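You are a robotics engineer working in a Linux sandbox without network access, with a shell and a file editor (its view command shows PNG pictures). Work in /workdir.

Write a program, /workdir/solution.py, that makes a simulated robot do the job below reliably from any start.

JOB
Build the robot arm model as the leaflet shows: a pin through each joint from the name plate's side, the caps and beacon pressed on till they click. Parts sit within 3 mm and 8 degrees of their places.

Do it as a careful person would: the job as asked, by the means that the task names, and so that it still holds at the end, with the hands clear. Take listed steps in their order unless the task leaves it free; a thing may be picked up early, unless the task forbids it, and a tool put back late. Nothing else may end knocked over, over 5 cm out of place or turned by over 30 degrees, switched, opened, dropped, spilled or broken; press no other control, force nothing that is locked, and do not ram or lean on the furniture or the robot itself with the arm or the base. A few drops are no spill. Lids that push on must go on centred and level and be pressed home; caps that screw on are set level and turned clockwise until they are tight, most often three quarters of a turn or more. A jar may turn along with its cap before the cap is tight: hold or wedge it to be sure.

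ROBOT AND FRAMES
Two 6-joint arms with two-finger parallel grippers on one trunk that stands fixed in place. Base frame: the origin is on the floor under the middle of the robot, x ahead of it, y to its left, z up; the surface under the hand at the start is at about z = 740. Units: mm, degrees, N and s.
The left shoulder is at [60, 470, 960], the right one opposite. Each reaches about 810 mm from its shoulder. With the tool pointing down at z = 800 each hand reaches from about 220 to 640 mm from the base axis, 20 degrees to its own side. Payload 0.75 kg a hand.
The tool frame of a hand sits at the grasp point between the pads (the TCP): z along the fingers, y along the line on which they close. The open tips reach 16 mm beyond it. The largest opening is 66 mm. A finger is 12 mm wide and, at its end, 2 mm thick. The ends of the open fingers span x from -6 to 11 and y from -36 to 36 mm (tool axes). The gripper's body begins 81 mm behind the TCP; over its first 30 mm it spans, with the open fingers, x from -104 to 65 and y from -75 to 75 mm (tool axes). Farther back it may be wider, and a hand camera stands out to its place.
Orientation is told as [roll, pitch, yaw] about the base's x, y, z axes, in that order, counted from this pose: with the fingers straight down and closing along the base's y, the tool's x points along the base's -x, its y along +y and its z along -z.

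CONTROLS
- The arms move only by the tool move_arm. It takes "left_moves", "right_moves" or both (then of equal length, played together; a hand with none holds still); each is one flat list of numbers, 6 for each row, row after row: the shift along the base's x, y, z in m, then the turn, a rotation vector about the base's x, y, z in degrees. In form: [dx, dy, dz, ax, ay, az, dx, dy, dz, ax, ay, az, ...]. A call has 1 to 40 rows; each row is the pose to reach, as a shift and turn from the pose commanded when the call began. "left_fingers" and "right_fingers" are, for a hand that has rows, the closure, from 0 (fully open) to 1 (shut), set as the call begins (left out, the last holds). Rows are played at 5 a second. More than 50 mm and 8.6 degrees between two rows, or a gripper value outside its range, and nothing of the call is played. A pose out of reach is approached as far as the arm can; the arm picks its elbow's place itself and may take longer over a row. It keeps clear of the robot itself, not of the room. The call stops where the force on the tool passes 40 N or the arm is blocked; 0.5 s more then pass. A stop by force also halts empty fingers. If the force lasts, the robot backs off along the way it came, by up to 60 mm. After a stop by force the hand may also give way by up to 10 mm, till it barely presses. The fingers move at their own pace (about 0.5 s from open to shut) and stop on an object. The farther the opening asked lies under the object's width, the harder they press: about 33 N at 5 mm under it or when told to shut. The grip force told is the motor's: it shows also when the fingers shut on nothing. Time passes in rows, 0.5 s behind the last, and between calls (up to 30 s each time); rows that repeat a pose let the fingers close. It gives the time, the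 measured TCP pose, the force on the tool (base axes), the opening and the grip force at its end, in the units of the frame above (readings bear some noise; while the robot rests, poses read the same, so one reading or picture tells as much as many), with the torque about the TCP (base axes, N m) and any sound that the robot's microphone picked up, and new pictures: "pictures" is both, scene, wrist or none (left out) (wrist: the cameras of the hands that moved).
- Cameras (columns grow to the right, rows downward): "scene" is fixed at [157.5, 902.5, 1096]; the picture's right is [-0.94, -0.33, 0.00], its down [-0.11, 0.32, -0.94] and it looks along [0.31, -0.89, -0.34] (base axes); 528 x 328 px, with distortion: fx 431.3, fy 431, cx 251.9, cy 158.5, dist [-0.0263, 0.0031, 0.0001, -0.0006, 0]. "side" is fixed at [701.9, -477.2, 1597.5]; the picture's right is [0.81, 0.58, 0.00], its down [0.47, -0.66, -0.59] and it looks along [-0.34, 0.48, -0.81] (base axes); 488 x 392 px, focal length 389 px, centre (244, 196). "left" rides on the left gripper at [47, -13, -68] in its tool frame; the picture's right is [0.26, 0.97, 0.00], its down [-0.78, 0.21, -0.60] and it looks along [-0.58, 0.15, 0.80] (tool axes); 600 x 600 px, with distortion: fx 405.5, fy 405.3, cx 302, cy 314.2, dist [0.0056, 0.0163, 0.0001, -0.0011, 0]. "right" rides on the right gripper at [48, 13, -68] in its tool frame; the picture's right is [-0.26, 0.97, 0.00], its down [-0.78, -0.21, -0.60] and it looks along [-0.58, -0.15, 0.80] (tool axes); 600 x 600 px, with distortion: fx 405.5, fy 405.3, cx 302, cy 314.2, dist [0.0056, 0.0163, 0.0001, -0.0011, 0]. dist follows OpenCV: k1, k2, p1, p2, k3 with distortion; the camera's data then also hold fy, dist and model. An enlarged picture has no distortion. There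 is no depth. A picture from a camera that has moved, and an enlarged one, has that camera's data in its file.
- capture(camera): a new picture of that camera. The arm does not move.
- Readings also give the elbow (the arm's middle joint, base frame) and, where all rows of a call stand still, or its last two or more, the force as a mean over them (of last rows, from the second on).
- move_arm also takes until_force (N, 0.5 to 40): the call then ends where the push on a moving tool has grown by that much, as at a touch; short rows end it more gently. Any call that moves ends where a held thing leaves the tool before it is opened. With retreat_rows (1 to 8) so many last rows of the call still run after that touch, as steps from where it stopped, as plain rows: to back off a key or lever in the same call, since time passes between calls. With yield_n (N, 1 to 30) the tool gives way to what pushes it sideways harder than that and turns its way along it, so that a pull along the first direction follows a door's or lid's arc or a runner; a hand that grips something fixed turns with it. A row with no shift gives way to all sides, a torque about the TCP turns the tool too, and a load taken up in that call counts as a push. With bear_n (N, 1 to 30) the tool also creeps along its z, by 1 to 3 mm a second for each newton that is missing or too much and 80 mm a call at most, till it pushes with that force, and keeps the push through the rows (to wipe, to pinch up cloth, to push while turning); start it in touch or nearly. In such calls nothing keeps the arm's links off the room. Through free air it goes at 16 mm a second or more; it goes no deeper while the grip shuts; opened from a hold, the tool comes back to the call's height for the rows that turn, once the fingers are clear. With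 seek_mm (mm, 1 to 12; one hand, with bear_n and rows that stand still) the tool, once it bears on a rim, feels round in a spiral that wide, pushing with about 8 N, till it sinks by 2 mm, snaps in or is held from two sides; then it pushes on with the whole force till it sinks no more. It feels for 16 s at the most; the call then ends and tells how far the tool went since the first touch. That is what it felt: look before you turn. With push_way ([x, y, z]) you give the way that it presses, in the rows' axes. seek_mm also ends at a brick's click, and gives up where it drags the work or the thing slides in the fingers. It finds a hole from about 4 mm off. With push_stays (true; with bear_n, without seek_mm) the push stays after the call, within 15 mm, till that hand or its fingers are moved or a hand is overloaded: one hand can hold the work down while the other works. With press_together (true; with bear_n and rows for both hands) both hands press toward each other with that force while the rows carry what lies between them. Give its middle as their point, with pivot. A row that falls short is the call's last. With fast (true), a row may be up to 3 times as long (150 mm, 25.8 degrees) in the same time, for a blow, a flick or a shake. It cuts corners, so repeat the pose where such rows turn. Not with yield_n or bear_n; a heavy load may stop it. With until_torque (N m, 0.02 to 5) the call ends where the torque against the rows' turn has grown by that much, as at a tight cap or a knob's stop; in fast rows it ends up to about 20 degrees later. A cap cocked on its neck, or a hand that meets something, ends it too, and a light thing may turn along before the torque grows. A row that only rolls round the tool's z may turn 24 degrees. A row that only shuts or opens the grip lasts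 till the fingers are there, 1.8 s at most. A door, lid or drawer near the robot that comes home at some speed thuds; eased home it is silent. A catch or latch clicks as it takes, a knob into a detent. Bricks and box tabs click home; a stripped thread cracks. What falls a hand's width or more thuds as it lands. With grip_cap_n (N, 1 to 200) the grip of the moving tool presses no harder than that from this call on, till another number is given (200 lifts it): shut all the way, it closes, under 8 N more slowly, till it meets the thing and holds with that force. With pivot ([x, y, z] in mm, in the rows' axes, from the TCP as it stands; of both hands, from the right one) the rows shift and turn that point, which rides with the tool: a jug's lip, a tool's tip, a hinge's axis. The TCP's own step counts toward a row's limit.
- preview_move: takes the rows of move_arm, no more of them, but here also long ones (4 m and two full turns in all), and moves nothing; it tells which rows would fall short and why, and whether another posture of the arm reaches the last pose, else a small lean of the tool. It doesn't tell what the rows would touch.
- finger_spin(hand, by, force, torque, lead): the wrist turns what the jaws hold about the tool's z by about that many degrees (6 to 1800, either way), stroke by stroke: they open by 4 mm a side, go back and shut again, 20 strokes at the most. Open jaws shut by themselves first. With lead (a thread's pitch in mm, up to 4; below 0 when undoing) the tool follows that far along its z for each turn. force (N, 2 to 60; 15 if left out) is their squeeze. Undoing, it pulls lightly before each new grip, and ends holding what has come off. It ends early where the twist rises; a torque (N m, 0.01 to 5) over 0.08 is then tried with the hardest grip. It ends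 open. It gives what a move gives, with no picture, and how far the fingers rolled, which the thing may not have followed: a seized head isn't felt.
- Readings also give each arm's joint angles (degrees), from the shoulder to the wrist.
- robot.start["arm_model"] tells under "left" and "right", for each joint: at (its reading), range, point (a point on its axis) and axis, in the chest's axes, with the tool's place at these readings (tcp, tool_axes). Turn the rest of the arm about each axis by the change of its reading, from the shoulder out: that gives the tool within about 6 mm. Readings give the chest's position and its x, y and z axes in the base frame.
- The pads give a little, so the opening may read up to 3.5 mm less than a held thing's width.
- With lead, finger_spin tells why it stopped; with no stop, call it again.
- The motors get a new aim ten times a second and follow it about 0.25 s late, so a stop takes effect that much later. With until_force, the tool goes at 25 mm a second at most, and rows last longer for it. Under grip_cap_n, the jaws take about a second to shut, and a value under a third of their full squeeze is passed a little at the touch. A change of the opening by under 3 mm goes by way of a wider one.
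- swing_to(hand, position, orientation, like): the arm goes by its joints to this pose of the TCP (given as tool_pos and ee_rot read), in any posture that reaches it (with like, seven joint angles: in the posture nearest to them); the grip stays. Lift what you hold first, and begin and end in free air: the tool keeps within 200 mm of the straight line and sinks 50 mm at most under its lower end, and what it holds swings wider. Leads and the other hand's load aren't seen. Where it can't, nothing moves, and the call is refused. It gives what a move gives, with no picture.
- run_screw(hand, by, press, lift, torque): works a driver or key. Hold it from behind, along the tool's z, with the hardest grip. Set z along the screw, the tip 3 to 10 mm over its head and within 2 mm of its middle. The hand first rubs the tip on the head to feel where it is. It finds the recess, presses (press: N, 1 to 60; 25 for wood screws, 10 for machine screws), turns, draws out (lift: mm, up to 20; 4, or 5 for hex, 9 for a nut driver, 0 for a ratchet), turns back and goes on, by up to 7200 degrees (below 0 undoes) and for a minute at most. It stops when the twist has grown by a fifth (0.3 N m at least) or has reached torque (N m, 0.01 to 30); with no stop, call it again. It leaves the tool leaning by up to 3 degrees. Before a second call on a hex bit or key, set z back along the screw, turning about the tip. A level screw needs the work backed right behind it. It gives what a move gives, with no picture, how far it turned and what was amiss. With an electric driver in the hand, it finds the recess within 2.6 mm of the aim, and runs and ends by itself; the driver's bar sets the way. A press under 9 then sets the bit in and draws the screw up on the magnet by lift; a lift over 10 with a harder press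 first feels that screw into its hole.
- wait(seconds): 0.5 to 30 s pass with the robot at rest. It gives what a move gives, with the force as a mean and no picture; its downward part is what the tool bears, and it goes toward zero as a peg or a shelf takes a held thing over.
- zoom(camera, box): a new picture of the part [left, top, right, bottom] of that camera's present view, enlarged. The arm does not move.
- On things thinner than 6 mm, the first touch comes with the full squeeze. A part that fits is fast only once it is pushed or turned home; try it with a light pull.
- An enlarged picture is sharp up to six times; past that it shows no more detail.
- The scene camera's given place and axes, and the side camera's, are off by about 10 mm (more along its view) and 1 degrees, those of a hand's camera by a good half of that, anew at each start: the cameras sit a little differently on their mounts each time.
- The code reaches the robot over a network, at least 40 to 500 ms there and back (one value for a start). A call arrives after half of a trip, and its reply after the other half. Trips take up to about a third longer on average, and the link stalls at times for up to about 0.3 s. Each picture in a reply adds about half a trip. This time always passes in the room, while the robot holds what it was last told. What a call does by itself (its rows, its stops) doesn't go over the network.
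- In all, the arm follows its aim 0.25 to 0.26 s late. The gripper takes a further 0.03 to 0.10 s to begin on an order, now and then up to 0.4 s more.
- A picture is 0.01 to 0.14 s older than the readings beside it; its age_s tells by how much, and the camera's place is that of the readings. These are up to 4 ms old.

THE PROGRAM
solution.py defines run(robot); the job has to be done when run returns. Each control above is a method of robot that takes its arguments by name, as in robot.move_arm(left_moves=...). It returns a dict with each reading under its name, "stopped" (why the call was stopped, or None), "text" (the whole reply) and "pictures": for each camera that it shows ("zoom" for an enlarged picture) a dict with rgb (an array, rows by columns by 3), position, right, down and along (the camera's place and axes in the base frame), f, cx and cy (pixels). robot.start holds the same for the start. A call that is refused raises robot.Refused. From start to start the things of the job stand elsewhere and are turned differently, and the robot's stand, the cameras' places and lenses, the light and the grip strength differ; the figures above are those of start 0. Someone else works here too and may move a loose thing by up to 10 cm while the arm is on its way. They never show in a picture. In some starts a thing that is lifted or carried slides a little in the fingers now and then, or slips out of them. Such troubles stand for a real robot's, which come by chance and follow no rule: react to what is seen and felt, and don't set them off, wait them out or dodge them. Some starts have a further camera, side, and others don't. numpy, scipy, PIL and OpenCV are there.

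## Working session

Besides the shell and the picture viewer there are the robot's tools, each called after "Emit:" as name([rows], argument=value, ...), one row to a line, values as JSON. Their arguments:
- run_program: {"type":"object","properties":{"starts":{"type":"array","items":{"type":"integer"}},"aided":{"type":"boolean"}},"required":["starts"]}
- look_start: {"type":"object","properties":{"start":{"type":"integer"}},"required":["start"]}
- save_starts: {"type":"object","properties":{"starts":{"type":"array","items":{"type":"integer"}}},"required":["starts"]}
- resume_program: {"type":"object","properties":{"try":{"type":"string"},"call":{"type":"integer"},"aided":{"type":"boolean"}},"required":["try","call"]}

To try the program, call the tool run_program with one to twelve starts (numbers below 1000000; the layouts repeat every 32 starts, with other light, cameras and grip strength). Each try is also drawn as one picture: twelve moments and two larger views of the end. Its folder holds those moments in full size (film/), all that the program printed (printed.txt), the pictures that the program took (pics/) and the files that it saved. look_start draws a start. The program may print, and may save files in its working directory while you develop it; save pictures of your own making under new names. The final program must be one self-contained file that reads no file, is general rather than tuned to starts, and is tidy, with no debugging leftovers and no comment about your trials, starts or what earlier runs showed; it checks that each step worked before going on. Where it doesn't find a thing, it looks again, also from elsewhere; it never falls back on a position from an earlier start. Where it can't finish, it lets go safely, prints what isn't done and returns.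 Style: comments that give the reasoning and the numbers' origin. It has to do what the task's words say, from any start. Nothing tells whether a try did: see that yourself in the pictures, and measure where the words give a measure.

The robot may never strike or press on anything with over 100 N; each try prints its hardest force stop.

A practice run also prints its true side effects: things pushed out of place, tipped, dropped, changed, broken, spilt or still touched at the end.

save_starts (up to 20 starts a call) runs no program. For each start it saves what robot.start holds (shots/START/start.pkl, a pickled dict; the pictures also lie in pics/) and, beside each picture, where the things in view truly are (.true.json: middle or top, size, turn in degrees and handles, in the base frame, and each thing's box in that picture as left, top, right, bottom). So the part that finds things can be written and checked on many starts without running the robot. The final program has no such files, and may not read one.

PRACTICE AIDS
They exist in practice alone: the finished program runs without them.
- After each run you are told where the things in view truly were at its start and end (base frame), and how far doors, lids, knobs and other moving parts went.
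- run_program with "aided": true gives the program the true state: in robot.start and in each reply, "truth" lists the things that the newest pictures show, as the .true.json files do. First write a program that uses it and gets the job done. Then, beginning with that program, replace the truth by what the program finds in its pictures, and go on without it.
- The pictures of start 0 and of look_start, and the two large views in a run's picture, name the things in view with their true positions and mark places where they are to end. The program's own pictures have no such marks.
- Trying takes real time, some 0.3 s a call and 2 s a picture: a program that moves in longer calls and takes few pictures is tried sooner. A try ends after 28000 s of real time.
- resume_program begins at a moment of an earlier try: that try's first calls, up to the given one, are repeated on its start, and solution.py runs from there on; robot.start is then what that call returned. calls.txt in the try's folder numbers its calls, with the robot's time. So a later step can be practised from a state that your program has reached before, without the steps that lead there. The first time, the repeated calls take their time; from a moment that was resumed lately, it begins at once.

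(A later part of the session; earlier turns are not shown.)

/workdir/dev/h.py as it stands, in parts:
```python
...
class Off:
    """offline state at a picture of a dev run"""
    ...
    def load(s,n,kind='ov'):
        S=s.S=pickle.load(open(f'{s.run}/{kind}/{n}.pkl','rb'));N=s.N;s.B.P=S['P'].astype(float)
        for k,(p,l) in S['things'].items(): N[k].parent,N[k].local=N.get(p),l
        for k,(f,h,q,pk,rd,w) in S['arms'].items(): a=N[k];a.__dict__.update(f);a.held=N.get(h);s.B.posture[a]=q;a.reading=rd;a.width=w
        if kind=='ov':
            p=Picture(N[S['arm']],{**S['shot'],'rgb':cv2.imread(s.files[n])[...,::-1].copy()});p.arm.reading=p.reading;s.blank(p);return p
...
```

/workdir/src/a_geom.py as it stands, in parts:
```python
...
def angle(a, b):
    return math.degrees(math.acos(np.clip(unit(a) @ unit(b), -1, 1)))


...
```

Emit:
resume_program(try="034_start3", call=98, aided=true)

```text
start 3: the program ran to its end; ended at 562 s after 197 calls; force stops 0; side effects: none; picture: runs/035_start3/film.png
truly, at the start (base frame, mm): model base middle [483.0, -8.0, 760.0], turned -179.0 degrees; pale green base ring middle [342.0, 154.0, 745.0], turned -86.0 degrees; green shoulder middle [550.0, -187.0, 769.0], turned -3.0 degrees; model motor middle [451.0, 100.0, 754.0], turned -126.0 degrees; cream upper arm middle [617.0, 70.0, 747.0], turned -101.0 degrees; green forearm middle [739.0, 285.0, 761.0], turned 156.0 degrees; steel counterweight middle [633.0, -100.0, 747.0], turned 2.0 degrees; cream gripper head middle [342.0, 266.0, 753.0], turned 172.0 degrees; orange finger middle [502.0, 161.0, 774.0], turned -88.0 degrees; orange finger middle [555.0, 162.0, 774.0], turned -88.0 degrees; black joint pin middle [322.0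, -211.0, 757.0], turned -62.0 degrees; black joint pin middle [345.0, -253.0, 757.0], turned -62.0 degrees; black joint pin middle [367.0, -296.0, 757.0], turned -62.0 degrees; yellow cube middle [526.0, -388.0, 751.0], turned 99.0 degrees; green name plate middle [414.0, -332.0, 761.0], turned 28.0 degrees; blue pin cap middle [372.0, -184.0, 757.0], turned -62.0 degrees
truly, at the end (base frame, mm): model base middle [368.0, -2.0, 760.0], turned -101.0 degrees; pale green base ring middle [382.0, 31.0, 759.0], turned -81.0 degrees; green shoulder middle [385.0, 45.0, 793.0], turned -101.0 degrees; model motor middle [390.0, 71.0, 795.0], turned -154.0 degrees; cream upper arm middle [385.0, 42.0, 850.0], turned 79.0 degrees; green forearm middle [739.0, 285.0, 761.0], turned 156.0 degrees; steel counterweight middle [633.0, -100.0, 747.0], turned 2.0 degrees; cream gripper head middle [342.0, 266.0, 753.0], turned 172.0 degrees; orange finger middle [502.0, 161.0, 774.0], turned -88.0 degrees; orange finger middle [555.0, 162.0, 774.0], turned -88.0 degrees; black joint pin middle [322.0, -211.0, 757.0], turned -62.0 degrees; black joint pin middle [345.0, -253.0, 757.0], turned -62.0 degrees; black joint pin middle [380.0, 32.0, 804.0], turned -101.0 degrees; yellow cube middle [362.0, -76.0, 765.0], turned 169.0 degrees; green name plate middle [414.0, -332.0, 761.0], turned 28.0 degrees; blue pin cap middle [372.0, -184.0, 757.0], turned -62.0 degrees
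                          ^^^^^^^^^^^^^^^^^^^^^^^^^^^^^^
RuntimeError: dev stop
```

```bash
cd /workdir; cat > dev/lc <<'E'
#!/bin/bash
# lc run from to : compact log without looks
cat $(ls -d /workdir/runs/$1* | head -1)/log.txt | awk -v a=${2:-0} -v b=${3:-99999} '($1+0>=a && $1+0<=b)' | grep -v -e CHECKP -e " look " | sed -E 's/ [0-9]+s / /; s/\[ +/[/g; s/ +\]/]/g' | tr -s ' ' | cut -c1-130 | tr '\n' '|'; echo
E
chmod +x dev/lc; dev/lc 035
```

```text
98 plan cube [0.8] [('right', 22, 4, 5)]|105 grip cube [-0.2 -0.3 0.8 0.2 -0.1 0.3] 21.0|110 at [-1.4 -1.3 17.] [-0.1 -0.3 0.1] [-2.8 -4. 0.3]|113 stray cube 54 [-1.8 0.8 -0.1 2.2 2.3 1.8]|113 at [1.6 -0.9 11.7] [-2.2 -2.5 1.8] [1.4 0.4 2.7]|116 at [-1.4 -0.2 11.8] [1.7 2.4 -1.3] [5.5 5.6 -3.]|119 at [0.3 -0.1 1.1] [0.4 0.2 -0.4] [-0.7 0.2 1.3]|124 sits cube [0.5 0. -0.1 0.6 -1. -0.3]|124 plan shoulder [0.2] [('right', 34, 10, 10)]|132 grip shoulder [-0.5 1.6 -0.1 -0.1 -0.1 0.4] 33.4|137 at [-1. -0.6 34.6] [0.3 -0.4 -0.1] [-0.3 -1. -0.8]|140 at [0.8 -0.4 15.9] [-0.1 -0.4 -0.] [2.3 3. 1.3]|143 at [0. 0.1 2.1] [-0.2 0.2 -0.3] [-2.5 -3.3 1.9]|146 at [-0.2 0.6 1.9] [0. 0.1 -0.1] [0.7 0.8 1.4]|151 sits shoulder [0.5 0.5 0.3 0. -0.4 0.1]|151 plan motor [0.2] [('left', 24, 1, 15)]|156 stray motor 55 [1.9 -3.4 -5.5 -4.6 -1.5 0.6]|160 grip motor [1.1 1.1 0.5 -0.1 0.2 -0.1] 21.4|165 stray motor 3 [-1.2 9.6 5.6 14.1 1.4 0.]|165 at [-12.1 -0.4 36.5] [-1.3 20.6 -0.] [-3.6 5.4 1.1]|168 at [0.6 -0.4 17.] [1.1 -0.4 0.] [6.4 -7.3 -2.6]|171 at [0.5 -0.2 4.8] [0.1 -0.5 0.] [1.2 0. 2.3]|174 at [0.3 0.5 1.8] [0.3 -0.5 0.] [5.4 -7.4 -2.6]|179 sits motor [-1. -0.3 0.2 -2.7 4.1 -0.]|179 plan upper arm [inf, inf, 7.7] [('left', 20.2, 25, 74), ('right', 22, 89, 50)]|186 grip upper arm [0.4 -1.5 0.2 -0.1 0.3 -0.] 18.8|195 grip upper arm [0.3 -0.1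 0.9 0.1 -0.1 0.] 20.8|204 at [-1.2 -1.3 55.] [0.1 0.2 0.1] [-2.1 -5.7 0.2]|207 at [0.2 0.3 37.5] [-0. 0. 0.2] [-0.1 1.5 1.7]|210 at [-0.7 0.3 24.7] [0.3 -0.2 0.2] [-1.8 -3.1 0.]|213 at [0.1 -0.1 10.5] [0.2 -0.3 -0.4] [1.1 4.2 2.1]|216 at [-0.2 0.3 2.1] [0.1 0.3 -0.2] [0.3 -1. 1.6]|219 at [0.1 -0.1 0.] [0.1 0.1 -0.] [4.1 13.1 0.8]|224 sits upper arm [-0.9 0.2 0.4 0.2 -0.3 -0.2]|224 plan shoulder pin [5.0] [('right', 22, 25, 20)]|231 grip shoulder pin [1. -0.3 -0.5 0.2 -0.2 -0.3] 21.2|236 at [0.8 2. 56.1] [-0.5 0.1 -0.] [-1.7 -6.7 0.5]|239 at [-0.8 0.6 39.6] [0. -0. -0.] [-3.6 -9.1 0.5]|242 at [-1. 1. 28.6] [0.3 -0.2 0.] [-4.1 -8.2 0.7]|245 at [0. 0.2 16.4] [0.2 -1.2 -0.] [-4.2 -9.2 1.3]|248 stray shoulder pin 54 [-2.8 -4.8 0.2 0.7 -0.3 0.1]|248 at [4.1 -2.5 3.6] [1.5 -0.3 -0.] [-0.2 2.8 -3.8]|251 stray shoulder pin 53 [-1.2 -1.6 -0. -5.5 3.2 0.3]|251 at [3.8 -2.8 0.9] [-2.3 -3.5 0.] [4.5 11.5 -2.7]|251 STUCK|254 at [-0.4 -0.5 54.2] [0. -1.5 -0.] [3.4 7.6 -2.2]|257 at [0.1 0.2 38.8] [0.3 0.2 -0.] [3.4 9.3 -2.6]|260 at [-1.4 0.9 28.] [0.8 0.3 -0.] [-3.9 -9.2 0.]|263 at [0.4 0.9 16.1] [1.5 -0.2 -0.] [-3.4 -8.6 0.8]|266 stray shoulder pin 51 [-3. -4.4 0.3 0.7 -0.4 0.6]|266 at [2.8 -3. 2.9] [1.4 0.6 -0.] [-0.5 -2.8 1.]|266 STUCK|269 at [-0.1 0.9 54.5] [0.7 0.8 -0.] [3.5 10.5 -1.3]|272 at [0.5 0.5 39.8] [0.2 -0.2 -0.] [-3.6 -7.4 0.9]|275 at [-1. 0.2 27.2] [1. 0. -0.] [-3.4 -7.6 0.9]|278 at [-0.2 0.1 17.3] [3.2 0.1 -0.] [0.5 4. 3.]|281 stray base 57 [-1.1 0.1 0. -0. -0. -0.1]|281 at [0.3 1.3 6.1] [4.5 0.2 -0.] [-5.9 -8.3 3.4]|284 at [-0.3 1.4 5.8] [4.4 0.7 -0.] [-6.3 -9.7 1.1]|287 stray shoulder pin 58 [-3.1 -4.5 -0.2 1.1 -0.8 -0.3]|287 at [3.2 -2.2 3.4] [1.7 1.1 -0.] [-3.3 -6. 1.2]|290 at [-1. 2. 2.9] [0.3 0.6 -0.] [5.5 12.2 -2.2]|295 stray shoulder pin 58 [2.2 -2.3 0.2 1. 0.7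 -0.6]|295 sits shoulder pin [2.3 -3.1 2.7 4.9 1.1 -0.]|295 TROUBLE the shoulder pin does not sit right|295 Traceback (most recent call last):| File "solution.py", line 2291, in run| try: script(job)| ~~~~~~^^^^^| File "solution.py", line 2300, in script| job.build(); job.stand_clear(); job.say('DONE')| ~~~~~~~~~^^| File "solution.py", line 2180, in build| self.step(part, shaken)#DEV| ~~~~~~~~~^^^^^^^^^^^^^^| File "solution.py", line 2267, in step| if s.shakes > MAXSHAKE or s.px.n > MAXCALL or os.path.exists('/workdir/STOP'): raise RuntimeError('dev stop')| ^^^^^^^^^^^^^^^^^^^^^^^^^^^^^^|RuntimeError: dev stop||
```

```bash
cd /workdir && dev/mo 035_start3 4 400 112 113 154 156 164 247 248 295; grep -E "^(11[23]|15[3-6]|16[45]|24[78]|29[45]) " runs/035_start3/log.txt | grep look | cut -c1-120
```

```text
112 201s    look r *bas:73 *cub:89 bea:72
113 201s    look l *bas:65 rin:64 shopin:75 elbpin:76 wripin:71 *cub:68 bea:59 elbcap:88 wricap:78
154 287s    look l upparm:67 sho:71 innfin:45 *mot:62
156 289s    look l *mot:76
164 306s    look l bas:71 *sho:62 *mot:51 cub:88 bea:84
165 306s    look r bas:63 *sho:74 rin:60 *mot:96
247 480s    look r bas:65 *sho:73 *shopin:60 cub:86
248 480s    look l bas:67 upparm:73 *sho:67 *shopin:89 wripin:59 mot:75 cub:80 bea:79
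294 561s    look r bas:64 upparm:73 sho:70 *shopin:64 mot:71 cub:84 bea:93 wricap:56
295 561s    look l bas:62 upparm:84 sho:68 *shopin:75 wripin:62 mot:75 cub:81 bea:79
```

View /workdir/pics/m.png

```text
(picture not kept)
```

```bash
cd /workdir/dev; grep found ../runs/034_start3/log.txt | head -9 | sed 's/array//g' | tr -s ' ' | cut -c8- | tr '\n' ';'; python - <<'E'
from h import *
last=0
for r in ('034_start3','035_start3'):
  o=Off(r)
  for n in o.ns:
    if r[:3]=='034' and n>98 or n>160: break
    l=pickle.load(open(f'{o.run}/ov/{n}.pkl','rb'))['things']['motor'][1]
    if l is not None and abs(angle(l[:3,2],Z)-last)>1: last=angle(l[:3,2],Z);print(n,round(last),l[:3,3].round(1))
E
ls *.py | tr '\n' ' '; grep -l survey_data *.py
```

```text
found finger tray 63 (([503., 252., 770.]), ([0., 0., 1.]));found pin tray 71 (([ 378., -264., 747.]), ([-0., -0., 1.]));found shoulder 70 (([ 553., -187., 769.]), ([0., 0., 1.]));found forearm 71 (([741., 286., 761.]), ([ 0.2, -0. , 1. ]));found upper arm 73 (([620., 70., 747.]), ([-0., 1., 0.]));found gripper head 72 (([343., 267., 753.]), ([-0.3, 0. , 0.9]));found ring 90 (([342., 155., 745.]), ([0., 0., 1.]));found cube 71 (([ 529., -389., 751.]), ([ 0., -0., 1.]));found beacon 88 (([ 428., -107., 754.]), ([ 0., -0., 1.]));42 15 [453.7  94.2 740.6]
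basic.py build.py c1.py col.py col2.py crop.py f1.py f2.py f3.py f4.py f5.py f6.py f7.py fit0.py fw.py fw2.py fw3.py fx.py fy.py fz.py g1.py g2.py g3.py g4.py g5.py h.py lay.py lint.py m1.py m10.py m11.py m2.py m3.py m4.py m5.py m6.py m7.py m8.py m9.py mont.py p1.py p10.py p11.py p12.py p2.py p3.py p4.py p5.py p6.py p7.py p8.py p9.py q.py rep.py s1.py s2.py sc.py shapes_fit.py sv.py t1.py t2.py t3.py t4.py t5.py t6.py t7.py t8.py tr.py tt.py tune.py v1.py v2.py v3.py v4.py wrap.py x1.py zc.py h.py
v1.py
v2.py
v3.py
```

```bash
cd /workdir && wc -l src/*.py && ls && ls runs 2>/dev/null | tail -5; cat dev/go
```

```text
   240 src/a_geom.py
   238 src/b_parts.py
   239 src/c_arm.py
   457 src/d_see.py
   493 src/e_plan.py
   558 src/f_job.py
  2225 total
dev
pics
runs
shots
solution.py
src
start0
034_start6
034_start7
034_start8
034_start9
035_start3
#!/bin/bash
# go run n maxshake : build for resuming ; go - 0 maxshake : from scratch
cd /workdir
if [ "$1" = "-" ]; then R=None; else R="\"$(ls -d /workdir/runs/$1* | head -1)/ck/$2.pkl\""; fi
sed -i "s#^RESUME.*#RESUME = $R; MAXSHAKE = ${3:-0}; MAXCALL = ${4:-1600}#" dev/s1.py; head -1 dev/s1.py; python dev/build.py dev/wrap.py dev/s1.py
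python dev/lint.py
```

```bash
cd /workdir && cat src/d_see.py
```

```text
from c_arm import *


# ----------------------------------------------------------------------------
# Seeing.  Colour tells roughly where a thing is; its pose comes from fitting
# the edges of its shape to the steps in a picture.
# ----------------------------------------------------------------------------

SIZE = 600   # pixels a side, of a hand camera's picture and of an enlarged one
# Ranges of hue (degrees), saturation and value (percent), sampled from pictures after the cast is taken out.  The first
# is all that a surface may look like in shade, glare and the table's glow; the others are what plainly marks it out.
COLOURS = {
    "green": [((60, 180), (15, 100), (4, 100)), ((120, 175), (42, 100), (6, 100))],
    "mint": [((90, 200), (5, 75), (10, 100)), ((105, 185), (9, 45), (25, 100))],
    "yellow": [((26, 68), (48, 100), (12, 100)), ((39, 68), (52, 100), (20, 100))],
    "orange": [((5, 45), (47, 100), (10, 100)), ((10, 42), (66, 100), (16, 100))],
    "red": [((0, 18), (35, 100), (8, 100)), ((340, 360), (50, 100), (14, 100)), ((0, 10), (50, 100), (14, 100))],
    "blue": [((190, 250), (18, 100), (5, 100)), ((200, 240), (50, 100), (12, 100))],
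    "cream": [((15, 80), (0, 50), (15, 100)), ((34, 80), (4, 45), (22, 100)), ((0, 360), (0, 26), (90, 100))],
    "slate": [((0, 360), (0, 25), (0, 85)), ((190, 250), (13, 50), (8, 90))],
    "grey": [((0, 360), (0, 15), (8, 100)), ((0, 360), (0, 8), (20, 93)), ((170, 320), (0, 15), (20, 97))],
    "steel": [((0, 360), (0, 42), (15, 100)), ((0, 360), (0, 16), (20, 100))],
    "paper": [((0, 360), (0, 25), (30, 100)), ((0, 360), (0, 17), (42, 100))],
    "black": [((0, 360), (0, 35), (0, 40)), ((0, 360), (0, 100), (0, 14)), ((0, 360), (0, 30), (0, 30))],
}
TABLE_COLOUR = np.array([147.0, 120.0, 99.0])   # the table's median over many pictures
CELL = 4.0   # mm, of a map of the table
RANDOM = np.random.default_rng(0)


def sample(image, uv):
    uv = uv.astype(np.float32)
    return cv2.remap(image, uv[..., 0], uv[..., 1], cv2.INTER_LINEAR, borderMode=cv2.BORDER_REPLICATE)


def drawn_from(covariance, count):
    """Random steps with this covariance; the first is no step at all."""
    values, vectors = np.linalg.eigh(covariance)
    return np.vstack([0 * values, RANDOM.normal(size=(count - 1, len(values))) * np.sqrt(np.abs(values)) @ vectors.T])


class Fit:
    """A thing's pose in a camera's frame, how well its edges match there (0 to 1), and how firmly they fix it."""

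    def __init__(self, where, score=0.0, firmness=None):
        self.pose, self.score, self.firmness = where, score, firmness


class Picture:
    """A picture from a hand camera.  Poses in here are in the camera's frame."""

    def __init__(self, arm, shot):
        self.arm, self.reading = arm, arm.reading
        self.f, self.centre = shot["f"], np.array([shot["cx"], shot["cy"]]) - 0.5
        rgb = cv2.GaussianBlur(shot["rgb"].astype(np.float32), (0, 0), 0.8)
        if arm.white is None:
            hue, saturation, value = cv2.cvtColor(rgb, cv2.COLOR_RGB2HSV).transpose(2, 0, 1)
            wood = np.median(rgb[(hue > 8) & (hue < 48) & (saturation > 0.14) & (saturation < 0.6) & (value > 60)], axis=0)
            arm.white = (TABLE_COLOUR / wood / np.mean(TABLE_COLOUR / wood)).astype(np.float32)
        self.rgb = cv2.convertScaleAbs(rgb * arm.white)
        self.hsv = cv2.cvtColor(self.rgb, cv2.COLOR_RGB2HSV_FULL)
        self.clear = np.ones((SIZE, SIZE), np.uint8)   # where the view is not blocked by a hand
        self.clear[:3], self.clear[-3:], self.clear[:, :3], self.clear[:, -3:] = 0, 0, 0, 0

    @property
    def pose(self):
        return self.arm.tool_at(self.reading + self.arm.offsets) @ self.arm.mount

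    def expects(self, thing):
        return inv(self.arm.mount) @ thing.local if thing.parent is self.arm else inv(self.pose) @ thing.pose

    def project(self, points):
        return points[..., :2] / np.maximum(points[..., 2:], 5) * self.f + self.centre

    def blank(self, mask, solids, T, margin):
        """Clears the mask where the solids show, and `margin` pixels round them."""
        for solid in solids:
            points = apply(T, solid)
            if points[:, 2].min() > 5:
                outline = cv2.convexHull(np.round(self.project(points)).astype(np.int32))
                cv2.fillConvexPoly(mask, outline, 0)
                cv2.polylines(mask, [outline], True, 0, int(2 * margin) + 1)

    def blank_hands(self, other):
        self.blank(self.clear, fingers_at(self.arm.width), inv(self.arm.mount), 2 + self.f / 300)
        self.blank(self.clear, fingers_at(other.width) + [box(*spans) for *spans, _ in HAND_BODY], inv(self.pose) @ other.tool, self.f / 200)

    def coloured(self, thing):
        """Per pixel: 255 where it plainly has the thing's colour, 96 where it may have."""
        mask = np.zeros((SIZE, SIZE), np.uint8)
        for name in thing.colours:
            for k, ranges in enumerate(COLOURS[name]):
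                low, high = np.round(np.transpose(ranges) * (255 / 360, 2.55, 2.55))
                mask |= cv2.inRange(self.hsv, tuple(low), tuple(high)) & (255 if k else 96)
        return mask

    def edges(self, thing, T, others=None, most=260):
        """A thing's edge samples: their points, pixels, normals there (outward on outlines) and which are outlines.

        With `others` given, those hidden by these things or by the fingers or beyond the picture are left out.
        """
        shape = thing.shape
        index, outline = shape.visible_edges(inv(T)[:3, 3])
        points = apply(T, shape.edge[index])
        shown = points[:, 2] > 12
        if others is not None and len(index):
            shown &= sample(self.clear, self.project(points)[None])[0] > 0
            nearer = points - 1.5 * unit(points)   # so that what a thing rests on does not hide it
            for other, where in others:
                shown[shown] = ~other.shape.hides(inv(where)[:3, 3], apply(inv(where), nearer[shown]), 0.2)
        normal = np.cross(unit(points), shape.edge_way[index] @ T[:3, :3].T)
        normal *= np.where((normal * ((shape.face1 + shape.face2)[index] @ T[:3, :3].T)).sum(1) < 0, -1, 1)[:, None]
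        # Samples are picked evenly along the edges as they look, so that a foreshortened edge counts for less.
        run = np.cumsum(np.r_[0, norm(normal) * shown])
        count = min(most, int(run[-1]))
        keep = np.searchsorted(run, (np.arange(count) + 0.5) * run[-1] / max(count, 1)) - 1
        return points[keep], self.project(points[keep]), unit(normal[keep, :2]), outline[keep], run[-1] / max(norm(normal).sum(), 1)

    def slopes(self, T, points, normal):
        """How far (pixels) each edge sample moves along its normal for steps of the thing in its own axes."""
        push = self.f * np.c_[normal, -(normal * points[:, :2]).sum(1) / points[:, 2]] / points[:, 2:]
        return np.c_[push @ T[:3, :3], np.radians(np.cross(points - T[:3, 3], push)) @ T[:3, :3]]

    def steps_across(self, colour, uv, normal, outline, reach):
        """The four likeliest steps in the picture across each edge sample: their offsets and strengths."""
        k = np.arange(-reach - 3, reach + 4)
        line = uv[:, None] + normal[:, None] * k[:, None]
        aside = 1.5 * (normal[:, ::-1] * (1, -1))[:, None]
        left, middle, right = (sample(self.rgb, line + s * aside).astype(np.float32) for s in (-1, 0, 1))
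        profile = (left + middle + right) / 3
        rise = norm(profile[:, 3:-1] - profile[:, 1:-3])
        before, here, after = rise[:, :-2], rise[:, 1:-1], rise[:, 2:]
        peak = (here >= before) & (here > after) & (here > 0.8 * norm(right - left)[:, 3:-3]) & (sample(self.clear, line)[:, 3:-3] > 0)
        grain = 3 + 0.03 * profile[:, 3:-3].max(2)
        own = np.minimum(0.3 + sample(colour, line) / 200, 1)
        inside, outside = np.maximum(own[:, :-6], own[:, 1:-5]), own[:, 6:]
        strength = peak * here ** 2 / (here ** 2 + grain ** 2) * inside * np.where(outline[:, None], 1 - 0.4 * (outside == 1), 0.43 + 0.57 * outside)
        offset = k[3:-3] + np.clip(0.5 * (before - after) / np.minimum(before - 2 * here + after, -1e-3), -0.5, 0.5)
        best = np.argsort(-strength * (1 - 0.3 * np.abs(offset) / reach), axis=1)[:, :4]
        return np.take_along_axis(offset, best, 1), np.take_along_axis(strength, best, 1)

    def fit(self, thing, T, expected, doubt, reach, others):
        """Draws a pose onto the edges found within `reach` pixels, weighed against the expected pose and its doubt."""
        colour = self.coloured(thing)
        scale = self.f / max(apply(T, thing.shape.middle)[2], 40)
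        fine = math.hypot(0.9, 0.2 * scale)   # a right edge lies within a pixel and the 0.2 mm that a shape may be off
        # Blur and glare swell or shrink an outline, that of steel most, which would pass for distance: a seventh unknown.
        trust = np.diag(np.full(7, ((0.7 if "steel" in thing.colours else 3) / fine) ** 2))
        trust[:6, :6] = np.linalg.inv(doubt)
        for stage, span in enumerate(np.geomspace(max(reach, 3 * fine), 3 * fine, 3)):
            points, uv, normal, outline, share = self.edges(thing, T, others)
            if len(points) < 12:
                return Fit(T)
            offset, strength = self.steps_across(colour, uv, normal, outline, int(span) + 1)
            J, away = np.c_[self.slopes(T, points, normal), outline], np.r_[own_step(expected, T), 0]
            # Samples of one edge err together, so that a whole shape counts like some forty free ones.
            worth = np.where(outline, 1.0, 0.3)
            worth *= 40 * share / worth.sum()
            # Parallel edges make false fits, so the first stage sets out from several poses at once.
            steps = drawn_from(np.linalg.inv(trust + J.T @ J / len(J) * (4 / span) ** 2), 1 if stage else 16)
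            for blur in np.geomspace(max(span / 3.5, fine), max(span / 10, fine), 6):
                match = strength * np.exp(-0.5 * ((offset - (steps @ J.T)[..., None]) / blur) ** 2)
                weight = match / (match.sum(2, keepdims=True) + 0.2) * worth[:, None] / blur ** 2
                firmness = (J.T * weight.sum(2)[:, None]) @ J
                steps = np.linalg.solve(firmness + trust, ((weight * offset).sum(2) @ J - trust @ away)[..., None])[..., 0]
            scores = match.max(2) @ worth / worth.sum() - 0.003 * (((away + steps) @ trust) * (away + steps)).sum(1)
            best = scores.argmax()
            T = stepped(T, steps[best, :6])
        F = firmness[best]
        return Fit(T, scores[best], F[:6, :6] - np.outer(F[6, :6], F[6, :6]) / (F[6, 6] + trust[6, 6]))

    def search(self, thing, poses, reach):
        """Slides each pose over a small copy of the picture by up to `reach` pixels; returns them, best match first."""
        middle = apply(poses[0], thing.shape.middle)
        centre, scale = self.project(middle), min(1.5, 32 * middle[2] / (self.f * thing.shape.radius))
        r = int(reach * scale) + 1
        half = r + 48
        grid = centre + np.stack(np.meshgrid(*[np.arange(-half, half + 1) / scale] * 2), -1)
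        image = np.sqrt(sample(cv2.GaussianBlur(self.rgb, (0, 0), 0.45 / scale), grid).astype(np.float32) + 4) * 16
        dx, dy = cv2.Sobel(image, -1, 1, 0), cv2.Sobel(image, -1, 0, 1)
        edge = cv2.Canny(dx.astype(np.int16), dy.astype(np.int16), 18, 30, L2gradient=True) > 0
        facing = 0.5 * np.arctan2(2 * (dx * dy).sum(2), (dx * dx - dy * dy).sum(2))
        colour, clear = cv2.GaussianBlur(self.coloured(thing), (0, 0), 0.7 / scale), sample(self.clear, grid) > 0
        maps = []
        for a in np.arange(16) * math.pi / 8:
            far = cv2.distanceTransform((~(edge & clear & (np.abs(np.cos(facing - a)) > 0.92))).astype(np.uint8), cv2.DIST_L2, 3)
            inside = sample(colour, grid - np.array([math.cos(a), math.sin(a)]) * 2 / scale)
            maps.append(np.where(clear, np.clip(1.15 - far / 2.6, 0, 1) * np.minimum(60 + 1.5 * inside, 255), 90).astype(np.uint8))
        windows = np.lib.stride_tricks.sliding_window_view(np.array(maps), (2 * r + 1, 2 * r + 1), axis=(1, 2))
        found = []
        for T in poses:
            T = turned_about(T, turn_onto(apply(T, thing.shape.middle), middle), np.zeros(3))
            _, uv, normal, outline, _ = self.edges(thing, T, most=130)
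            u, v = np.clip(np.round((uv - centre) * scale) + 48, 0, 96).astype(int).T
            bins = np.round(np.arctan2(normal[:, 1], normal[:, 0]) * 8 / math.pi).astype(int) % 16
            hits = windows[bins, v, u]
            total = hits.sum(0, dtype=np.int32) + hits[outline].sum(0, dtype=np.int32)
            at = centre + (np.array(np.unravel_index(total.argmax(), total.shape))[::-1] - r) / scale
            way = np.r_[(at - self.centre) / self.f, 1]
            found.append((total.max() / (1 + len(u) + outline.sum()), moved(T, way * middle[2] - middle)))
        return [T for _, T in sorted(found, key=lambda f: -f[0])]


class Belief:
    """One Kalman filter for the poses of all things, the arms' joint offsets and the cameras' places on the hands.

    Every thing fitted in a picture thus also calibrates the arm that took it, and what a hand holds, what it
    aims at and the hand itself end up right relative to each other, which is all that a fit needs.
    """

    log=[];strays=[]#DEV
    # Right fits score 0.5 to 0.9 and chance fits up to 0.25, or 0.45 when many places are tried.
    LIKELY, SURE, GOOD = 0.33, 0.45, 0.62

    def __init__(self, kit, arms):
        self.things = kit.things
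        members = kit.things + [m for arm in arms for m in (arm, (arm, "usual"), (arm, "mount"), arm.jaws)]
        self.slot = {member: slice(6 * k, 6 * k + 6) for k, member in enumerate(members)}
        self.P = np.zeros((6 * len(members),) * 2)
        self.posture = {arm: np.full(6, 1e4) for arm in arms}
        for arm in arms:
            self.put(arm.jaws, arm, arm.tool, 0.1, 0.05)
            self.doubt_calibration(arm)

    def reset(self, member, covariance):
        s = self.slot[member]
        self.P[s], self.P[:, s] = 0, 0
        self.P[s, s] = covariance

    def doubt_calibration(self, arm):
        self.reset((arm, "usual"), np.diag([0.8, 0.7, 0.9, 3, 1.8, 4]) ** 2)
        self.reset((arm, "mount"), np.diag([4, 4, 5, 0.7, 0.7, 0.7]) ** 2)

    def put(self, thing, parent, where, mm, degrees, frame=None):
        """Sets a thing's pose anew, with a doubt as for `shake`."""
        thing.parent, thing.local = parent, inv(parent.pose) @ where if parent else where
        self.reset(thing, 0)
        self.shake(thing, mm, degrees, frame)

    def shake(self, thing, mm, degrees, frame=None):
        """Allows that a thing has moved so much, along and about a frame's axes (else the robot's, at its middle)."""
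        frame = pose(p=thing.middle) if frame is None else frame
        spread = lever(inv(thing.pose) @ frame) * np.r_[np.broadcast_to(mm, 3), np.broadcast_to(degrees, 3)]
        self.P[self.slot[thing], self.slot[thing]] += spread @ spread.T

    def loosen(self, root):
        """After a touch the model may have slid on the table, and its parts may lean as far as their play lets them."""
        self.shake(root, (1, 1, 0), (0, 0, 0.7))
        for part in sorted(self.things, key=lambda t: len(t.chain)):
            if part.mate and part.parent is part.mate and root in part.chain:
                sideways = abs(part.seat[2, 2]) < 0.5   # nothing draws a pin or a cap home
                self.put(part, part.mate, part.goal @ shift(z=max(part.short, 0) * sideways), (0.3, 0.3, 1.5 if sideways else 0.3), 1.6,
                         part.goal @ shift(*part.tip + part.depth / 2 * Z))

    def visit(self, arm, reading):
        """A tenth of a degree of each offset changes with posture: what is known of that part fades as the arm moves."""
        keep = math.exp(-norm(reading - self.posture[arm]) / 40)
        self.posture[arm] = reading
        now, usual = self.slot[arm], self.slot[arm, "usual"]
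        arm.offsets = keep * arm.offsets + (1 - keep) * arm.usual
        self.P[now] = keep * self.P[now] + (1 - keep) * self.P[usual]
        self.P[:, now] = keep * self.P[:, now] + (1 - keep) * self.P[:, usual]
        self.P[now, now] += (1 - keep ** 2) * 0.13 ** 2 * np.eye(6)

    def levers(self, picture, thing):
        """How the thing's pose in the picture changes with each number in the filter."""
        arm, seen = picture.arm, picture.expects(thing)
        G = np.zeros((6, len(self.P)))
        G[:, self.slot[thing]], G[:, self.slot[arm, "mount"]] = np.eye(6), -lever(inv(seen))
        if thing.parent is not arm:
            back = inv(thing.pose)
            for link in thing.chain[1:]:
                G[:, self.slot[link]] = lever(back @ link.pose) @ (link.own_steps(link.q) if isinstance(link, Arm) else np.eye(6))
            G[:, self.slot[arm]] = -lever(inv(arm.mount @ seen)) @ arm.own_steps(picture.reading + arm.offsets)
        return G

    def correct(self, change):
        for member, s in self.slot.items():
            if isinstance(member, Arm):
                member.offsets, member.usual = member.offsets + change[s], member.usual + change[self.slot[member, "usual"]]
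                member.mount = stepped(member.mount, change[self.slot[member, "mount"]])
            elif isinstance(member, Thing) and member.known:
                member.local = stepped(member.local, change[s])

    def learn(self, picture, thing, fit):
        for _ in range(2):   # large corrections are not quite linear
            G = self.levers(picture, thing)
            shared = self.P @ G.T
            self.correct(shared @ np.linalg.solve(G @ shared, own_step(picture.expects(thing), fit.pose)))
        self.P -= shared @ np.linalg.solve(np.eye(6) + fit.firmness @ G @ shared, fit.firmness) @ shared.T
        self.P = (self.P + self.P.T) / 2

    def in_the_way(self, picture, thing, where):
        """The other things that may hide part of this one, with their poses."""
        middle, near = apply(where, thing.shape.middle), []
        for other in self.things:
            if other.known and other is not thing and thing is not picture.arm.jaws:
                T = picture.expects(other)
                centre = apply(T, other.shape.middle)
                share = np.clip(centre @ middle / (middle @ middle), 0, 1)
                if norm(centre - share * middle) < other.shape.radius + thing.shape.radius:
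                    near.append((other, T))
        return near

    def share_shown(self, picture, thing):
        where = picture.expects(thing)
        middle = apply(where, thing.shape.middle)
        size = picture.f * thing.shape.radius / max(middle[2], 5)
        if middle[2] < 15 or np.abs(picture.project(middle) - SIZE / 2).max() > SIZE / 2 + size:
            return 0.0
        return picture.edges(thing, where, self.in_the_way(picture, thing, where))[4]

    def match(self, picture, thing, start=None):
        """The best fit of a thing in a picture, within what is in doubt."""
        expected, G = picture.expects(thing), self.levers(picture, thing)
        doubt, others = G @ self.P @ G.T, self.in_the_way(picture, thing, expected)
        points, _, normal, _, _ = picture.edges(thing, expected, [])
        if not len(points):
            return Fit(expected)
        J = picture.slopes(expected, points, normal)
        reach = 3 * math.sqrt(np.quantile(((J @ doubt) * J).sum(1), 0.8))
        near = 6 + 0.15 * min(picture.f * thing.shape.radius / points[:, 2].mean(), 200)
        starts = [expected if start is None else start]
        if reach > near and start is None:
            starts += picture.search(thing, [stepped(expected, s) for s in drawn_from(doubt, 30)], min(reach, 200))[:3]
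        return max((picture.fit(thing, T, expected, doubt, min(reach, near), others) for T in starts), key=lambda f: f.score)

    def observe(self, picture, thing, least=0.3, keen=False):
        """Looks for a thing where it should be, and learns from it.  Returns the score, None if too little shows.

        If `keen`, a weaker match will do, and the thing is also sought farther off, in case it was pushed or has slid.
        """
        self.visit(picture.arm, picture.reading)
        share = self.share_shown(picture, thing)
        if share < least:
            return None
        fit = self.match(picture, thing)
        if keen and fit.score < self.GOOD and share > 2 * least:
            narrow = self.P.copy()
            self.shake(thing, *(((6, 6, 0), (0, 0, 4)) if not thing.mate else (2, 4) if thing.parent is thing.mate else (6, 12)))
            wider = self.match(picture, thing)
            if wider.score > max(fit.score + 0.12, self.SURE):
                self.strays.append((thing.name, round(100 * fit.score), own_step(fit.pose, wider.pose)))#DEV
                fit = wider
            else:
                self.P = narrow
        if fit.score > (self.LIKELY if keen else self.SURE):
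            self.learn(picture, thing, fit)
        return fit.score

    def colour_map(self, thing, pictures, height):
        """Points over the table, and how often each shows a thing's colour where no known thing accounts for it."""
        grid = np.stack(np.broadcast_arrays(np.arange(185, 900, CELL)[:, None], np.arange(-590, 550, CELL), height), -1)
        votes, views = np.zeros((2,) + grid.shape[:2], np.float32)
        for picture in pictures:
            free, colour = picture.clear.copy(), picture.coloured(thing)
            for other in self.things:
                if other.known and other is not thing:
                    where = picture.expects(other)
                    margin = 2 * picture.f / max(norm(where[:3, 3]), 50)
                    if other.mate or "paper" in other.colours:
                        picture.blank(free, other.shape.solids, where, margin)
                    else:   # parts may lie on a tray or on the base
                        beside = np.full_like(colour, 255)
                        picture.blank(beside, other.shape.solids, where, margin)
                        colour &= beside | ~picture.coloured(other)
            uv = picture.project(apply(inv(picture.pose), grid))
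            shown = sample(free, uv)
            views += shown
            votes += shown * (sample(colour, uv) > 127)
        return grid, votes / (views + 0.5)

    def find_leaflet(self, leaflet, pictures):
        """Its top is lost against the wall, but its foot is a step from wood to paper of known length."""
        grid, paper = self.colour_map(leaflet, pictures, TABLE)
        cells = np.stack(np.meshgrid(*[np.arange(-250, 251, CELL)] * 2, indexing="ij"), -1)
        matches = {}
        for yaw in range(-50, 51, 2):
            back, aside = np.moveaxis(cells @ rot(Z, yaw)[:2, :2], -1, 0)
            near = (np.abs(back) < 20) & (np.abs(aside) < 245)
            sheet = near & (back > 0) & (np.abs(aside) < 212)
            matches[yaw] = cv2.filter2D(paper, -1, sheet / sheet.sum() - (near & ~sheet) / (near & ~sheet).sum())
        yaw = max(matches, key=lambda a: matches[a].max())
        if matches[yaw].max() > 0.3:
            self.put(leaflet, None, pose(rot(Z, yaw), grid.reshape(-1, 3)[matches[yaw].argmax()]), 4, 1)
        return leaflet.known

    def spots(self, thing, pictures):
        """Where a thing may lie, by its colour; likeliest first."""
        grid, share = self.colour_map(thing, pictures, apply(thing.lying(thing.rests[0], (0, 0)), thing.shape.middle)[2])
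        radius = thing.shape.radius / CELL
        # A thing stands out from what is round it: a wide patch of its colour counts for little.
        share = cv2.GaussianBlur(share, (0, 0), 0.4 * radius) - 0.8 * cv2.GaussianBlur(share, (0, 0), 1.2 * radius)
        share[:2], share[-2:], share[:, :2], share[:, -2:] = 1, 1, 1, 1   # walls and floor peak at the border
        peaks = (share == cv2.dilate(share, np.ones((int(radius) | 3,) * 2))) & (share > 0.01) & (share < 1)
        return grid[peaks][np.argsort(-share[peaks])]

    def guesses(self, thing, picture, spot, mm, degrees):
        """Fits of a thing near a spot on the table, in each way that it can lie."""
        self.visit(picture.arm, picture.reading)
        camera = picture.pose
        eye, size = camera[:3, 3], picture.f * thing.shape.radius / max(apply(inv(camera), spot)[2], 50)
        for rest in thing.rests:
            same = sum(angle(rest @ T[:3, :3] @ rest.T @ Z, Z) < 1 for T in thing.twins)
            poses = [thing.lying(rot(Z, yaw) @ rest, spot) for yaw in np.arange(0, 360 / same, 10)]
            for T in camera @ picture.search(thing, inv(camera) @ poses, 0.8 * size + 4)[:3]:
                ray = apply(T, thing.shape.middle) - eye
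                middle = eye + ray * (apply(poses[0], thing.shape.middle) - eye)[2] / ray[2]
                self.put(thing, None, thing.lying(T[:3, :3], middle), (15, 15, mm), (degrees, degrees, 15))
                yield self.match(picture, thing, picture.expects(thing))

    def find(self, thing, pictures, mm=4, degrees=7, enough=SURE):
        """Looks for a thing all over the table, allowing it so much height and tilt.  Returns its score, 0 if it is not found."""
        best, before = (enough, None, None), (thing.parent, thing.local)
        for spot in self.spots(thing, pictures)[:6]:
            self.put(thing, None, thing.lying(thing.rests[0], spot), 0, 0)
            around = spot + np.c_[arc(thing.shape.radius), np.zeros(36)] * [[[0.5]], [[0.9]]]
            worth = {p: sample(p.clear, p.project(apply(inv(p.pose), around))).mean() ** 3 * self.share_shown(p, thing)
                     * p.f / norm(p.pose[:3, 3] - spot) for p in pictures}
            views = [p for p in sorted(worth, key=worth.get)[:-4:-1] if worth[p] > 0.3 * max(worth.values())]
            for fit in sorted(self.guesses(thing, views[0], spot, mm, degrees), key=lambda f: -f.score)[:3] if views else ():
                if fit.score > best[0] - 0.1:
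                    self.put(thing, None, views[0].pose @ fit.pose, 2.5, 3)
                    score = np.mean([fit.score] + [self.match(p, thing).score for p in views[1:]])
                    score *= min(1, 0.5 + self.share_shown(views[0], thing))
                    self.log.append((thing.name,spot,views[0],fit,score))#DEV
                    best = max(best, (score, thing.pose, views), key=lambda b: b[0])
            if best[0] > 0.72:
                break
        self.score = best[0]#DEV
        _, where, views = best
        if not views:
            thing.parent, thing.local = before
        elif thing.mate:
            self.put(thing, None, where, 3, 4)
        else:   # the base and the trays lie flat, which tells the arms where the table is
            self.put(thing, None, thing.lying(rot(Z, heading(where[:, 0])), apply(where, thing.shape.middle)), (30, 30, 0.1), (0.05, 0.05, 6))
        for picture in views or ():
            self.observe(picture, thing)
        if views and thing.mate:
            self.settle(thing)
        return best[0] if views else 0.0

    def settle(self, thing):
        """A part with nothing else near it lies on the table, which tells its height and tilt better than pictures do."""
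        R = thing.pose[:3, :3]
        up = max((R @ twin[:3, :3] @ rest[2] for rest in thing.rests for twin in thing.twins), key=lambda v: v[2])
        flat = thing.lying(turn_onto(up, Z) @ R, thing.middle)
        edges = apply(flat, thing.shape.edge)
        if max(gap(flat, thing.pose)) < 12 and all(t.shape.distance(apply(inv(t.pose), edges), 9).min() > 3
                                                   for t in self.things if t.known and t is not thing):
            self.put(thing, None, flat, (3, 3, 0.5), (1, 1, 4))

    def find_anyhow(self, thing, pictures):
        """A part that does not lie plainly on the table may lie on another."""
        score = self.find(thing, pictures)
        return thing.mate and score < self.GOOD and self.find(thing, pictures, 12, 16, max(score + 0.04, self.SURE)) or score
```

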